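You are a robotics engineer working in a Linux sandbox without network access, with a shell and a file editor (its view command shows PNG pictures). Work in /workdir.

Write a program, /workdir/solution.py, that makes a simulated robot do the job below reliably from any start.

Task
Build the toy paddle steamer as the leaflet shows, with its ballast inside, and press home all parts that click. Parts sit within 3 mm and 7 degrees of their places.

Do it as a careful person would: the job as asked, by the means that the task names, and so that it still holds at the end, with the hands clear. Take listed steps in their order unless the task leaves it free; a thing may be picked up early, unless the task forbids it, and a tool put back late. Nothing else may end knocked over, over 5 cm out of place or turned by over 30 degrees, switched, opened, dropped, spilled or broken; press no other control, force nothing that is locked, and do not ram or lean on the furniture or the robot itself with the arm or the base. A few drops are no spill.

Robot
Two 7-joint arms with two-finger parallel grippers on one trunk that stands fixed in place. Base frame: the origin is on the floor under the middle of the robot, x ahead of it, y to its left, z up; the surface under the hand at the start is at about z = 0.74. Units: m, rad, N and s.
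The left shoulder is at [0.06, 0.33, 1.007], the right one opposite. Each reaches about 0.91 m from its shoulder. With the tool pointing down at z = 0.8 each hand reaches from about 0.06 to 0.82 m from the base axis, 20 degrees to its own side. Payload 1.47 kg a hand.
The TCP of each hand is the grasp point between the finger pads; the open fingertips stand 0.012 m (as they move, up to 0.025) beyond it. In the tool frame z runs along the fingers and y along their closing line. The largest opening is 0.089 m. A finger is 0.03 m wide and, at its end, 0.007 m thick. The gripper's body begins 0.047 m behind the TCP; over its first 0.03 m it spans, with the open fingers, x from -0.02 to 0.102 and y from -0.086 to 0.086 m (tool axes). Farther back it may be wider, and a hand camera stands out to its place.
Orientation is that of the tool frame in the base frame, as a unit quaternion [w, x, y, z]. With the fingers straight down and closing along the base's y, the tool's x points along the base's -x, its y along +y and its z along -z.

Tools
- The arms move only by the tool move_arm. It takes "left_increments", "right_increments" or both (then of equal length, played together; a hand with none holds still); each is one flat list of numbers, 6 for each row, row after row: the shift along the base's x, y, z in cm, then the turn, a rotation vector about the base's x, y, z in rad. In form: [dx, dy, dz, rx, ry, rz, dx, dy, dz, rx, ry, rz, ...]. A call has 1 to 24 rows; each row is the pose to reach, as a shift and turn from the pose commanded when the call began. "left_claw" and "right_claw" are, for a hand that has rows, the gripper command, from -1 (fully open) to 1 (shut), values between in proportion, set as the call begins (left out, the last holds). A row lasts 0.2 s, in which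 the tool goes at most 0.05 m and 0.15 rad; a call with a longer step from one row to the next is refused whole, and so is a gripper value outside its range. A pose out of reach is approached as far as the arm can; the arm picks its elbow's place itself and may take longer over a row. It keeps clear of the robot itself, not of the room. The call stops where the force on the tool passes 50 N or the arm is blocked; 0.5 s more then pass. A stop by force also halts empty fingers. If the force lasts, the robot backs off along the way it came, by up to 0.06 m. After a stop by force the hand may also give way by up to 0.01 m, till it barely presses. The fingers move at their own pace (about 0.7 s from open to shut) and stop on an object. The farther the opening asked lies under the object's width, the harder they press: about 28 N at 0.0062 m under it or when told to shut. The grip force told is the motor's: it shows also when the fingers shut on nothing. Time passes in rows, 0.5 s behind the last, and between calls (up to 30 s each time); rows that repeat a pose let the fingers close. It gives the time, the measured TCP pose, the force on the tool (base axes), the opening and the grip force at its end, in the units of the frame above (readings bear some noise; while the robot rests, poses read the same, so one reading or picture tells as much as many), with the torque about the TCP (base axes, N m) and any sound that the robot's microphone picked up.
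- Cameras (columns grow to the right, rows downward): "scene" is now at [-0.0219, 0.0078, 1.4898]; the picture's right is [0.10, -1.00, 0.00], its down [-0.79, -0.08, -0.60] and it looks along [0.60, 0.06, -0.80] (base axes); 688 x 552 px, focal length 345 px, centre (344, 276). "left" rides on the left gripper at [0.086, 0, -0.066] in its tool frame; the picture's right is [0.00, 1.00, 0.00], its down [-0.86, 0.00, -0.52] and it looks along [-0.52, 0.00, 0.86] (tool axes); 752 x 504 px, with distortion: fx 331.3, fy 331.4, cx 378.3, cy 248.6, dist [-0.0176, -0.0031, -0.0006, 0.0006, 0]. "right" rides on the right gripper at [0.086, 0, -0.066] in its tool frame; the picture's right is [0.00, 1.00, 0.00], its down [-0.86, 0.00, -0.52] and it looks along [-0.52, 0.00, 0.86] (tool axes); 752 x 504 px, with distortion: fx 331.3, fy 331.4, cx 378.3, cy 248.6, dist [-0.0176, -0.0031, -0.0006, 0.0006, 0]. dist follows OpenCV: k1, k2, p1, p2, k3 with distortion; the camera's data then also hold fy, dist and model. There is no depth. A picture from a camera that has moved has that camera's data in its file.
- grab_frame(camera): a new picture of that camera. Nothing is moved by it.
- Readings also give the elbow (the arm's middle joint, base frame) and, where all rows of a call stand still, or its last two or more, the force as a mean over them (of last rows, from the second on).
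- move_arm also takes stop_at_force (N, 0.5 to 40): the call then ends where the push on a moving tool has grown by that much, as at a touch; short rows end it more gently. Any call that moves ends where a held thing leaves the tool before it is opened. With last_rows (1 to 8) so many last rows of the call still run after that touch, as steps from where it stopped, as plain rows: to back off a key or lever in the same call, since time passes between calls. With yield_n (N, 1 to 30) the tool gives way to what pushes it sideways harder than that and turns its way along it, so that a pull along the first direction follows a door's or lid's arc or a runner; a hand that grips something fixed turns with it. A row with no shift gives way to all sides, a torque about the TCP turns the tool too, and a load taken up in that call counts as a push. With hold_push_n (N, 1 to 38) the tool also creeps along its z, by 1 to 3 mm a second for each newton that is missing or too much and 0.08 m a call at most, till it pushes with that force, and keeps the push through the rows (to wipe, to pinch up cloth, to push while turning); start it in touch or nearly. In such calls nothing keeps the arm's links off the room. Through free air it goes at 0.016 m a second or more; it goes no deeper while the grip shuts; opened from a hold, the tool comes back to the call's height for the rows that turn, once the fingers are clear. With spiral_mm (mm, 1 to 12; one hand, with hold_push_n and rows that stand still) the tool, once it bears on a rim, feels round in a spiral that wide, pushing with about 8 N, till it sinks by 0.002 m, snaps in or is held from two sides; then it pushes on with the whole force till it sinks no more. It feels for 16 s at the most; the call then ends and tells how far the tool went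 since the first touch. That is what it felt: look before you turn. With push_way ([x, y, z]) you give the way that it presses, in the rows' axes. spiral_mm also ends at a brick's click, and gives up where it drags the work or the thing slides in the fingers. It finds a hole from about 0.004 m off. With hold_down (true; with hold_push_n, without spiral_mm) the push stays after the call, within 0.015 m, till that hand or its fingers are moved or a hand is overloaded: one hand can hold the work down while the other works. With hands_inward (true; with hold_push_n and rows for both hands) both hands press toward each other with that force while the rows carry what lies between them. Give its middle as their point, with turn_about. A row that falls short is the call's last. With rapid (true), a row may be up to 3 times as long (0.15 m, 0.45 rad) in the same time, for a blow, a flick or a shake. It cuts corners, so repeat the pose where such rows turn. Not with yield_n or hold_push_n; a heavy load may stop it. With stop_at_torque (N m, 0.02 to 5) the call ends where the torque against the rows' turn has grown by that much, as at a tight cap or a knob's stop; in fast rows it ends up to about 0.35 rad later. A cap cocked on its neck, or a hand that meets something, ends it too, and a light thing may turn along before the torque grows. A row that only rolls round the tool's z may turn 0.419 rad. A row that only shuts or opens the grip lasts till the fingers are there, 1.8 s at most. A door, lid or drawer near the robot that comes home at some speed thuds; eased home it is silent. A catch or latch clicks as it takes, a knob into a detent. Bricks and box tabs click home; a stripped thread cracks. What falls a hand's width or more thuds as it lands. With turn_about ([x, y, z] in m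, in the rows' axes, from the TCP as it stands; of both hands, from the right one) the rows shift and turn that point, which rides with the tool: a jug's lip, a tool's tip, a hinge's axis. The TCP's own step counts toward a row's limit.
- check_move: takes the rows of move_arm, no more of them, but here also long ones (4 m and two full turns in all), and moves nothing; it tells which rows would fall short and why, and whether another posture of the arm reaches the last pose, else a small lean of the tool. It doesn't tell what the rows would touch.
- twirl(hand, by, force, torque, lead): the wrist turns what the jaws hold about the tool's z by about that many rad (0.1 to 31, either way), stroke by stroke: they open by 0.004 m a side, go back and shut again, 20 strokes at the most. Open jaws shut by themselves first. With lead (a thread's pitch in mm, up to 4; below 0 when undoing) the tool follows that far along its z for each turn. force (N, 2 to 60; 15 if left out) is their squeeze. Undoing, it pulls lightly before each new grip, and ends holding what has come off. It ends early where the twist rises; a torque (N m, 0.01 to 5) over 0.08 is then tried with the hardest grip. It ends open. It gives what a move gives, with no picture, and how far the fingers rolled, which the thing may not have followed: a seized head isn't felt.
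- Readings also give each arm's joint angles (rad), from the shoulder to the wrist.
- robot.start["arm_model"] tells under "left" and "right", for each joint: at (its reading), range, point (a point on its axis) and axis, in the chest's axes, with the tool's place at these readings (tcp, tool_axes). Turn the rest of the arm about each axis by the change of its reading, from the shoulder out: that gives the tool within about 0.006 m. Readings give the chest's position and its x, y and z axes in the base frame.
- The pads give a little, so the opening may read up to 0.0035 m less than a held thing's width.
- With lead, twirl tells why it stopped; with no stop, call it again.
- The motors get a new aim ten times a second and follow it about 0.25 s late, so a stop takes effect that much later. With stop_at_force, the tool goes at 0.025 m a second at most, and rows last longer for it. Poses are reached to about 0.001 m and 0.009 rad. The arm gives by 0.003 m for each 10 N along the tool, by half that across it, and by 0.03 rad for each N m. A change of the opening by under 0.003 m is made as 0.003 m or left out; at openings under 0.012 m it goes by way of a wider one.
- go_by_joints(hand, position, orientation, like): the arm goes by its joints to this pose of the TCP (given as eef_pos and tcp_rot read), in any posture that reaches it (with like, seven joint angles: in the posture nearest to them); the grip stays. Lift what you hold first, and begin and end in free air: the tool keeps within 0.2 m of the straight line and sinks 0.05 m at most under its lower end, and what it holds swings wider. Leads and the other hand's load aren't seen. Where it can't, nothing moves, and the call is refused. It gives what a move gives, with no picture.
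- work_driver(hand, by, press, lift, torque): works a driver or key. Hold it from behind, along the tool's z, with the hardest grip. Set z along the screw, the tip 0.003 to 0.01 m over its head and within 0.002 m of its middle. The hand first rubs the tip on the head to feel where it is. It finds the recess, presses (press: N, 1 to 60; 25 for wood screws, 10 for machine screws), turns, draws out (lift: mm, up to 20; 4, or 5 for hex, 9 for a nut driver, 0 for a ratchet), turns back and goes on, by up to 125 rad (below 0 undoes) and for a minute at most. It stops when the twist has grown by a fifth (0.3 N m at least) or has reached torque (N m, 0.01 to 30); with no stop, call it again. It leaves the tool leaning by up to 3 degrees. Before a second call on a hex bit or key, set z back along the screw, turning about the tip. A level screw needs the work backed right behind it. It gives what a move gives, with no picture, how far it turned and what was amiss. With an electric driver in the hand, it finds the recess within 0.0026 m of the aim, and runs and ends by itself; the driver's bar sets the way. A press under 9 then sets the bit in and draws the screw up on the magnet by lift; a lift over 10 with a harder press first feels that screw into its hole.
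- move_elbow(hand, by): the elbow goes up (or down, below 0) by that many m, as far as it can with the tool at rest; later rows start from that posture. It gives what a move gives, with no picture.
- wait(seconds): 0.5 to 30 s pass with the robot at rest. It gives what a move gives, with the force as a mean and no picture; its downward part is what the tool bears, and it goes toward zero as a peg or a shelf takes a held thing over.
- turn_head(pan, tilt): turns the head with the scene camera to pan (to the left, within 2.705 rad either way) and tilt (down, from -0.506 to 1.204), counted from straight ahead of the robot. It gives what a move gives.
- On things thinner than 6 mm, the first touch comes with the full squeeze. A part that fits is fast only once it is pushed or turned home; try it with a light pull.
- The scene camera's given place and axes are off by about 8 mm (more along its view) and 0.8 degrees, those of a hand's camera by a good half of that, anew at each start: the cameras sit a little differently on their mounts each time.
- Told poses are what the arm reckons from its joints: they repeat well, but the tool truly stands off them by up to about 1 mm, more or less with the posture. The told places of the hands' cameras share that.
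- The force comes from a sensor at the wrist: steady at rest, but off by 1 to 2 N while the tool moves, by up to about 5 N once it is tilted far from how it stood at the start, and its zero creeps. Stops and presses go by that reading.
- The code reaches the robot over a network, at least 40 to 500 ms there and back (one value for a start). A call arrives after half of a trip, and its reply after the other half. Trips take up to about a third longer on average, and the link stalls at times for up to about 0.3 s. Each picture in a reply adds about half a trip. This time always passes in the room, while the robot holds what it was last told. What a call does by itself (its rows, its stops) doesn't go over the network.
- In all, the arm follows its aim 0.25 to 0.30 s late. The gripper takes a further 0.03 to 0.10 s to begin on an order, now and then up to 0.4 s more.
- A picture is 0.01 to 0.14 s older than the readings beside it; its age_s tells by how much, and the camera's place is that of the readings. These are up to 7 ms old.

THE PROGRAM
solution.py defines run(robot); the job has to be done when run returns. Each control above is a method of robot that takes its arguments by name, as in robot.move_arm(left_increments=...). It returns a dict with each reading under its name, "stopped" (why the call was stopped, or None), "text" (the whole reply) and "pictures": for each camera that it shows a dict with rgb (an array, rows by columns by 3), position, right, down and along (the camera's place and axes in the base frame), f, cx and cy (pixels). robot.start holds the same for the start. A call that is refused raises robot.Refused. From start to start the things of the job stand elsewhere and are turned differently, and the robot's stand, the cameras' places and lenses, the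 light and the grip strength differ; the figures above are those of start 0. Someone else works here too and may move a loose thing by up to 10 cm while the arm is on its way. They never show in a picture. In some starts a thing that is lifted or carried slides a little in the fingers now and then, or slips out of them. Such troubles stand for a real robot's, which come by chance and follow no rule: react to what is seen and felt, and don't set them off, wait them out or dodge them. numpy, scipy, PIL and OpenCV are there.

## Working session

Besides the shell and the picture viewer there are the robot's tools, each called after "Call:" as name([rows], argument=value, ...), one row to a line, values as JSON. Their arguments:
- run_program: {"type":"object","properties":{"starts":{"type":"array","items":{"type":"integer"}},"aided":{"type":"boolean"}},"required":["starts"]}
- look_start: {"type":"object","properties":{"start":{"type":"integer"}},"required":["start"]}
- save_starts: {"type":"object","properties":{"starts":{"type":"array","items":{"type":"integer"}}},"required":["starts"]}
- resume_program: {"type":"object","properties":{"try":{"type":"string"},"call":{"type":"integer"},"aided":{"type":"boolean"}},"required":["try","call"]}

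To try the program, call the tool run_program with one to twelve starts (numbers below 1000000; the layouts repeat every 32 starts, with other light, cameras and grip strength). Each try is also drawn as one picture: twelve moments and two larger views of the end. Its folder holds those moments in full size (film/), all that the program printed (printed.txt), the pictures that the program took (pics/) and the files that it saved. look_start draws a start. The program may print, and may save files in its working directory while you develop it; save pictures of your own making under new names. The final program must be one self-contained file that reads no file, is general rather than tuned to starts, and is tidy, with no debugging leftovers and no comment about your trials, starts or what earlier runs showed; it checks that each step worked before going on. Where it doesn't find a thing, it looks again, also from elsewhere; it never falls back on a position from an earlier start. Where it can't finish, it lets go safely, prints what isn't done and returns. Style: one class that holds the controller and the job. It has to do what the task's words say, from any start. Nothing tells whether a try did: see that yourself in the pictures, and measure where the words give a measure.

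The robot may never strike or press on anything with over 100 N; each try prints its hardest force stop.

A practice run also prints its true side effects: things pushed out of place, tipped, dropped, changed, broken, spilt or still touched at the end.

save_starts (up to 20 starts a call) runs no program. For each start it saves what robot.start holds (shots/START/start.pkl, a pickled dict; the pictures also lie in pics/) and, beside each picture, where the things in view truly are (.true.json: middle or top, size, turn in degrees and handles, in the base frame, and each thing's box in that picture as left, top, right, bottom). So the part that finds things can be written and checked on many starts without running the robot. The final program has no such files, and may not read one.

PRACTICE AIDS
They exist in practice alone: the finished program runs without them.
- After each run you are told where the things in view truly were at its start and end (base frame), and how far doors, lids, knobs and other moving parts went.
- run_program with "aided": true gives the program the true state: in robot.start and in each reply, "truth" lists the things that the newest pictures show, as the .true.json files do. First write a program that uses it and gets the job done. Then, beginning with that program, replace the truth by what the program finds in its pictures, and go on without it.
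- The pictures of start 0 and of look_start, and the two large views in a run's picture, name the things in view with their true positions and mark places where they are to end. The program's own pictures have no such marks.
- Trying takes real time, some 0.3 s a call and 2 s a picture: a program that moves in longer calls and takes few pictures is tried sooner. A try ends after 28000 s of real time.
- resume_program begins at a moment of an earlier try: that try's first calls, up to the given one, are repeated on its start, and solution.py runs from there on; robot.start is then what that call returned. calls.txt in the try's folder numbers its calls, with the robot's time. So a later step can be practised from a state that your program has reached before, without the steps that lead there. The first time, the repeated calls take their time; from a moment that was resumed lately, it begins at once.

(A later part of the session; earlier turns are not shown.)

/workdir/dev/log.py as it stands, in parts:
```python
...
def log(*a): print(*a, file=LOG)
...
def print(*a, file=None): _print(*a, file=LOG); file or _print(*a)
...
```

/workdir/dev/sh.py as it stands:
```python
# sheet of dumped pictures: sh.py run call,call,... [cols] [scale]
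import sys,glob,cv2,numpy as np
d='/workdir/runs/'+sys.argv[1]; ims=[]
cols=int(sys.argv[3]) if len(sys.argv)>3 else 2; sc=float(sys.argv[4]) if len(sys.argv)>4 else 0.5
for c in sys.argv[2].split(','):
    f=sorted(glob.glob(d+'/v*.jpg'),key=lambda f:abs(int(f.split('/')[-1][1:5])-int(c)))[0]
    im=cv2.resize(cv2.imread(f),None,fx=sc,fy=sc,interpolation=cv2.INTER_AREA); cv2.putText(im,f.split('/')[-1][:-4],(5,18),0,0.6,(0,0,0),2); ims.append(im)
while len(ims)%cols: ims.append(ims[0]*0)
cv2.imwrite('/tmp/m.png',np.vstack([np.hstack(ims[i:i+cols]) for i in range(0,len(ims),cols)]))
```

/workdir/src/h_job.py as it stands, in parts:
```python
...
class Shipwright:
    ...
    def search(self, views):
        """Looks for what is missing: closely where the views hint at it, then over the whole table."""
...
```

Call:
run_program(starts=[256,257,259,261,263,264], aided=true)

```text
start 256: the program ran to its end; ended at 2255 s after 980 calls; force stops 0; side effects: none; picture: runs/034_start256/film.png
truly, at the start (base frame, m): toy hull middle [0.56, 0.037, 0.76], turned -95.0 degrees; ballast block middle [0.562, 0.28, 0.748], turned -125.0 degrees; paddle wheel middle [0.43, 0.291, 0.762], turned -73.0 degrees; funnel band middle [0.382, -0.078, 0.747], turned -102.0 degrees; funnel band middle [0.596, -0.213, 0.747], turned -72.0 degrees; toy mast middle [0.698, -0.317, 0.781], turned -65.0 degrees; life ring middle [0.66, -0.219, 0.744], turned 84.0 degrees; main deck middle [0.769, 0.439, 0.753], turned -4.0 degrees; long cabin middle [0.51, 0.52, 0.755], turned 21.0 degrees; sun deck middle [0.405, 0.46, 0.752], turned -85.0 degrees; wheelhouse middle [0.684, 0.255, 0.753], turned 125.0 degrees; wheelhouse roof middle [0.673, 0.079,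 0.747], turned -127.0 degrees; toy funnel middle [0.454, 0.143, 0.75], turned -154.0 degrees; toy barrel middle [0.482, -0.318, 0.749], turned -175.0 degrees; toy funnel middle [0.414, -0.375, 0.75], turned -157.0 degrees; toy barrel middle [0.702, -0.047, 0.749], turned 122.0 degrees
truly, at the end (base frame, m): toy hull middle [0.569, 0.035, 0.76], turned -101.0 degrees; paddle wheel middle [0.592, 0.149, 0.77], turned -101.0 degrees; funnel band middle [0.58, 0.093, 0.846], turned 152.0 degrees; funnel band middle [0.574, 0.065, 0.846], turned -22.0 degrees; toy mast middle [0.549, -0.063, 0.816], turned -46.0 degrees; life ring middle [0.549, -0.063, 0.783], turned 163.0 degrees; main deck middle [0.564, 0.012, 0.782], turned -101.0 degrees; long cabin middle [0.573, 0.057, 0.794], turned -101.0 degrees; sun deck middle [0.573, 0.057, 0.813], turned -101.0 degrees; wheelhouse middle [0.567, 0.026, 0.826], turned 79.0 degrees; wheelhouse roof middle [0.567, 0.026, 0.841], turned 79.0 degrees; toy funnel middle [0.574, 0.065, 0.836], turned -131.0 degrees; toy barrel middle [0.575, -0.027, 0.79], turned 69.0 degrees; toy funnel middle [0.58, 0.093, 0.836], turned 153.0 degrees; toy barrel middle [0.539, -0.02, 0.791], turned -142.0 degrees; mast lamp middle [0.549, -0.063, 0.852], turned 16.0 degrees
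Setback: HARNESS beside funnel.
Setback: HARNESS beside band.
Setback: the wheelhouse is not where it was.
Setback: HARNESS beside roof.
Setback: HARNESS beside ring.
Setback: HARNESS beside barrel.
Setback: HARNESS beside mast.
Setback: HARNESS beside lamp.
The paddle steamer is built.

start 257: the program ran to its end; ended at 2027 s after 897 calls; force stops 0; side effects: none; picture: runs/034_start257/film.png
truly, at the start (base frame, m): toy hull middle [0.528, 0.067, 0.76], turned -97.0 degrees; ballast block middle [0.666, -0.008, 0.748], turned 82.0 degrees; paddle wheel middle [0.388, 0.227, 0.762], turned -96.0 degrees; funnel band middle [0.517, -0.323, 0.747], turned 19.0 degrees; funnel band middle [0.618, -0.081, 0.747], turned -174.0 degrees; toy mast middle [0.661, -0.324, 0.781], turned -58.0 degrees; life ring middle [0.439, -0.131, 0.744], turned -85.0 degrees; main deck middle [0.701, 0.355, 0.753], turned 18.0 degrees; long cabin middle [0.49, 0.35, 0.755], turned -138.0 degrees; sun deck middle [0.462, 0.47, 0.752], turned -23.0 degrees; wheelhouse middle [0.62, 0.238, 0.753], turned 89.0 degrees; wheelhouse roof middle [0.63, -0.139, 0.747], turned 108.0 degrees; toy funnel middle [0.405, 0.065, 0.75], turned -3.0 degrees; toy barrel middle [0.55, -0.14, 0.749], turned 102.0 degrees; toy funnel middle [0.443, -0.339, 0.75], turned -143.0 degrees; toy barrel middle [0.445, -0.061, 0.749], turned 95.0 degrees
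truly, at the end (base frame, m): toy hull middle [0.532, 0.07, 0.76], turned -96.0 degrees; paddle wheel middle [0.544, 0.185, 0.77], turned -95.0 degrees; funnel band middle [0.536, 0.099, 0.846], turned -2.0 degrees; funnel band middle [0.538, 0.129, 0.846], turned -133.0 degrees; toy mast middle [0.523, -0.03, 0.816], turned -17.0 degrees; life ring middle [0.523, -0.03, 0.783], turned -110.0 degrees; main deck middle [0.53, 0.046, 0.782], turned -96.0 degrees; long cabin middle [0.535, 0.091, 0.794], turned 85.0 degrees; sun deck middle [0.535, 0.091, 0.813], turned -95.0 degrees; wheelhouse middle [0.532, 0.061, 0.826], turned -96.0 degrees; wheelhouse roof middle [0.532, 0.061, 0.841], turned -95.0 degrees; toy funnel middle [0.535, 0.099, 0.836], turned -36.0 degrees; toy barrel middle [0.509, 0.012, 0.79], turned 133.0 degrees; toy funnel middle [0.538, 0.128, 0.836], turned 114.0 degrees; toy barrel middle [0.545, 0.008, 0.79], turned -50.0 degrees; mast lamp middle [0.523, -0.03, 0.852], turned 79.0 degrees
Setback: HARNESS beside funnel.
Setback: HARNESS beside band.
Setback: HARNESS beside wheelhouse.
Setback: HARNESS beside roof.
Setback: HARNESS beside ring.
Setback: the ring cannot be gripped where it lies.
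Setback: HARNESS beside barrel.
Setback: HARNESS beside mast.
The paddle steamer is built.

start 259: the program ran to its end; ended at 3743 s after 1383 calls; force stops 0; side effects: none; picture: runs/034_start259/film.png
truly, at the start (base frame, m): toy hull middle [0.615, 0.044, 0.76], turned 154.0 degrees; ballast block middle [0.465, -0.209, 0.748], turned -142.0 degrees; paddle wheel middle [0.41, 0.186, 0.762], turned -64.0 degrees; funnel band middle [0.673, -0.288, 0.747], turned 128.0 degrees; funnel band middle [0.424, -0.485, 0.747], turned -47.0 degrees; toy mast middle [0.701, -0.348, 0.781], turned -102.0 degrees; life ring middle [0.693, -0.097, 0.744], turned 175.0 degrees; main deck middle [0.71, 0.324, 0.753], turned 2.0 degrees; long cabin middle [0.541, 0.325, 0.755], turned 106.0 degrees; sun deck middle [0.412, 0.417, 0.752], turned 34.0 degrees; wheelhouse middle [0.464, -0.293, 0.753], turned 103.0 degrees; wheelhouse roof middle [0.465, -0.105, 0.747], turned 26.0 degrees; toy funnel middle [0.577, -0.323, 0.75], turned 68.0 degrees; toy barrel middle [0.422, 0.094, 0.749], turned 66.0 degrees; toy funnel middle [0.398, -0.391, 0.75], turned -70.0 degrees; toy barrel middle [0.534, -0.394, 0.749], turned -144.0 degrees
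truly, at the end (base frame, m): toy hull middle [0.617, 0.017, 0.76], turned 94.0 degrees; paddle wheel middle [0.624, -0.099, 0.77], turned -85.0 degrees; funnel band middle [0.621, -0.042, 0.846], turned -44.0 degrees; funnel band middle [0.619, -0.012, 0.846], turned 101.0 degrees; toy mast middle [0.564, -0.009, 0.746], turned 4.0 degrees; life ring middle [0.609, 0.116, 0.783], turned 25.0 degrees; main deck middle [0.615, 0.041, 0.782], turned 94.0 degrees; long cabin middle [0.619, -0.005, 0.794], turned 94.0 degrees; sun deck middle [0.619, -0.005, 0.813], turned 94.0 degrees; wheelhouse middle [0.616, 0.026, 0.826], turned -86.0 degrees; wheelhouse roof middle [0.616, 0.026, 0.841], turned 94.0 degrees; toy funnel middle [0.619, -0.013, 0.836], turned -69.0 degrees; toy barrel middle [0.63, 0.078, 0.791], turned 64.0 degrees; toy funnel middle [0.621, -0.042, 0.836], turned -61.0 degrees; toy barrel middle [0.594, 0.076, 0.79], turned 139.0 degrees; mast lamp middle [0.514, -0.159, 0.749], turned 149.0 degrees
Setback: HARNESS beside funnel.
Setback: the funnel is not where it was.
Setback: the funnel is not where it was.
Setback: HARNESS beside band.
Setback: the band has slipped out of the fingers.
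Setback: HARNESS beside wheelhouse.
Setback: HARNESS beside roof.
Setback: HARNESS beside ring.
Setback: the ring cannot be gripped where it lies.
Setback: HARNESS beside mast.
Setback: the mast cannot be gripped where it lies.
Setback: the mast cannot be gripped where it lies.
Setback: the mast cannot be gripped where it lies.
Setback: the mast is not to be seen.
Setback: the mast is not to be seen.
Not done: the mast is not fitted; the mast lamp is not fitted.

start 261: the program ran to its end; ended at 2585 s after 1112 calls; force stops 0; side effects: none; picture: runs/034_start261/film.png
truly, at the start (base frame, m): toy hull middle [0.647, 0.015, 0.76], turned -34.0 degrees; ballast block middle [0.474, -0.076, 0.748], turned -119.0 degrees; paddle wheel middle [0.447, 0.083, 0.762], turned -74.0 degrees; funnel band middle [0.621, -0.336, 0.747], turned -46.0 degrees; funnel band middle [0.652, -0.447, 0.747], turned -136.0 degrees; toy mast middle [0.742, -0.264, 0.781], turned -101.0 degrees; life ring middle [0.775, -0.196, 0.744], turned -7.0 degrees; main deck middle [0.76, 0.424, 0.753], turned 164.0 degrees; long cabin middle [0.667, 0.239, 0.755], turned 151.0 degrees; sun deck middle [0.45, 0.356, 0.752], turned 39.0 degrees; wheelhouse middle [0.532, -0.257, 0.753], turned 125.0 degrees; wheelhouse roof middle [0.515, -0.189, 0.747], turned -169.0 degrees; toy funnel middle [0.589, -0.202, 0.75], turned -13.0 degrees; toy barrel middle [0.726, -0.201, 0.749], turned -133.0 degrees; toy funnel middle [0.671, -0.137, 0.75], turned -66.0 degrees; toy barrel middle [0.672, -0.292, 0.749], turned -109.0 degrees
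truly, at the end (base frame, m): toy hull middle [0.626, 0.046, 0.76], turned -72.0 degrees; paddle wheel middle [0.59, 0.156, 0.77], turned -72.0 degrees; funnel band middle [0.608, 0.101, 0.846], turned -81.0 degrees; funnel band middle [0.616, 0.074, 0.846], turned -13.0 degrees; toy mast middle [0.657, -0.05, 0.816], turned -97.0 degrees; life ring middle [0.657, -0.049, 0.783], turned 36.0 degrees; main deck middle [0.633, 0.023, 0.782], turned -72.0 degrees; long cabin middle [0.619, 0.066, 0.794], turned 108.0 degrees; sun deck middle [0.619, 0.066, 0.813], turned -72.0 degrees; wheelhouse middle [0.629, 0.037, 0.826], turned 108.0 degrees; wheelhouse roof middle [0.629, 0.037, 0.841], turned 108.0 degrees; toy funnel middle [0.608, 0.102, 0.836], turned 153.0 degrees; toy barrel middle [0.627, -0.017, 0.79], turned -133.0 degrees; toy funnel middle [0.617, 0.074, 0.836], turned -101.0 degrees; toy barrel middle [0.662, -0.006, 0.791], turned 102.0 degrees; mast lamp middle [0.657, -0.05, 0.852], turned -131.0 degrees
Setback: the ballast has slipped out of the fingers.
Setback: HARNESS beside funnel.
Setback: HARNESS beside band.
Setback: HARNESS beside wheelhouse.
Setback: HARNESS beside roof.
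Setback: HARNESS beside ring.
Setback: HARNESS beside barrel.
Setback: HARNESS beside mast.
Setback: HARNESS beside lamp.
Setback: the lamp cannot be gripped where it lies.
The paddle steamer is built.

start 263: the program ran to its end; ended at 2387 s after 1000 calls; force stops 0; side effects: none; picture: runs/034_start263/film.png
truly, at the start (base frame, m): toy hull middle [0.708, 0.151, 0.76], turned -4.0 degrees; ballast block middle [0.637, 0.034, 0.748], turned -167.0 degrees; paddle wheel middle [0.557, 0.324, 0.762], turned -99.0 degrees; funnel band middle [0.628, -0.308, 0.747], turned -130.0 degrees; funnel band middle [0.534, -0.273, 0.747], turned 120.0 degrees; toy mast middle [0.778, -0.304, 0.781], turned -102.0 degrees; life ring middle [0.677, -0.235, 0.744], turned 88.0 degrees; main deck middle [0.736, 0.28, 0.753], turned -14.0 degrees; long cabin middle [0.616, 0.46, 0.755], turned -111.0 degrees; sun deck middle [0.5, 0.149, 0.752], turned -36.0 degrees; wheelhouse middle [0.457, 0.289, 0.753], turned -31.0 degrees; wheelhouse roof middle [0.575, -0.173, 0.747], turned 173.0 degrees; toy funnel middle [0.567, -0.066, 0.75], turned -141.0 degrees; toy barrel middle [0.73, -0.044, 0.749], turned 161.0 degrees; toy funnel middle [0.677, -0.172, 0.75], turned 65.0 degrees; toy barrel middle [0.786, 0.029, 0.749], turned -133.0 degrees
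truly, at the end (base frame, m): toy hull middle [0.532, 0.03, 0.76], turned 53.0 degrees; paddle wheel middle [0.464, -0.064, 0.77], turned -127.0 degrees; funnel band middle [0.514, 0.006, 0.846], turned -91.0 degrees; funnel band middle [0.497, -0.017, 0.846], turned -111.0 degrees; toy mast middle [0.592, 0.109, 0.816], turned -95.0 degrees; life ring middle [0.592, 0.109, 0.783], turned 56.0 degrees; main deck middle [0.547, 0.049, 0.782], turned 53.0 degrees; long cabin middle [0.519, 0.012, 0.794], turned 53.0 degrees; sun deck middle [0.519, 0.012, 0.813], turned 53.0 degrees; wheelhouse middle [0.538, 0.037, 0.826], turned 53.0 degrees; wheelhouse roof middle [0.538, 0.037, 0.841], turned -127.0 degrees; toy funnel middle [0.514, 0.006, 0.836], turned 85.0 degrees; toy barrel middle [0.554, 0.088, 0.791], turned 116.0 degrees; toy funnel middle [0.497, -0.018, 0.836], turned -66.0 degrees; toy barrel middle [0.583, 0.067, 0.79], turned 11.0 degrees; mast lamp middle [0.592, 0.109, 0.852], turned -40.0 degrees
Setback: HARNESS beside band.
Setback: HARNESS beside wheelhouse.
Setback: HARNESS beside roof.
Setback: HARNESS beside ring.
Setback: HARNESS beside barrel.
Setback: HARNESS beside mast.
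Setback: HARNESS beside lamp.
The paddle steamer is built.

start 264: the program ran to its end; ended at 3223 s after 1382 calls; force stops 0; side effects: steamer barrel on the floor; picture: runs/034_start264/film.png
truly, at the start (base frame, m): toy hull middle [0.634, -0.065, 0.76], turned -177.0 degrees; ballast block middle [0.625, 0.119, 0.748], turned 170.0 degrees; paddle wheel middle [0.447, 0.221, 0.762], turned -68.0 degrees; funnel band middle [0.71, -0.344, 0.747], turned 20.0 degrees; funnel band middle [0.462, -0.273, 0.747], turned -96.0 degrees; toy mast middle [0.791, -0.273, 0.781], turned -73.0 degrees; life ring middle [0.575, -0.169, 0.744], turned -95.0 degrees; main deck middle [0.803, 0.375, 0.753], turned -174.0 degrees; long cabin middle [0.63, 0.326, 0.755], turned -87.0 degrees; sun deck middle [0.542, 0.503, 0.752], turned -77.0 degrees; wheelhouse middle [0.518, -0.27, 0.753], turned 6.0 degrees; wheelhouse roof middle [0.727, 0.069, 0.747], turned 87.0 degrees; toy funnel middle [0.749, 0.147, 0.75], turned -62.0 degrees; toy barrel middle [0.454, -0.012, 0.749], turned -14.0 degrees; toy funnel middle [0.547, -0.413, 0.75], turned -167.0 degrees; toy barrel middle [0.41, -0.093, 0.749], turned 109.0 degrees
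truly, at the end (base frame, m): toy hull middle [0.614, -0.041, 0.76], turned 118.0 degrees; paddle wheel middle [0.668, -0.144, 0.77], turned -62.0 degrees; funnel band middle [0.641, -0.093, 0.846], turned -28.0 degrees; funnel band middle [0.628, -0.068, 0.846], turned 117.0 degrees; toy mast middle [0.791, -0.273, 0.781], turned -73.0 degrees; life ring middle [0.567, 0.047, 0.783], turned 71.0 degrees; main deck middle [0.602, -0.02, 0.782], turned 118.0 degrees; long cabin middle [0.624, -0.061, 0.794], turned -62.0 degrees; sun deck middle [0.624, -0.061, 0.813], turned 118.0 degrees; wheelhouse middle [0.61, -0.033, 0.826], turned 118.0 degrees; wheelhouse roof middle [0.61, -0.033, 0.841], turned 118.0 degrees; toy funnel middle [0.628, -0.068, 0.836], turned 156.0 degrees; toy barrel middle [0.601, 0.02, 0.79], turned 61.0 degrees; toy funnel middle [0.641, -0.094, 0.836], turned -92.0 degrees; toy barrel middle [-0.158, 0.613, 0.009], turned 78.0 degrees; mast lamp middle [0.619, -0.254, 0.749], turned -84.0 degrees
Setback: the funnel is not where it was.
Setback: HARNESS beside band.
Setback: HARNESS beside wheelhouse.
Setback: HARNESS beside roof.
Setback: HARNESS beside ring.
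Setback: the barrel has slipped out of the fingers.
Setback: the port barrel is not to be seen.
Setback: the barrel cannot be gripped where it lies.
Setback: the port barrel is not to be seen.
Setback: the port barrel is not to be seen.
Setback: the port barrel is not to be seen.
Setback: the barrel cannot be gripped where it lies.
Not done: the port barrel is not fitted; the mast is not fitted; the mast lamp is not fitted.
```

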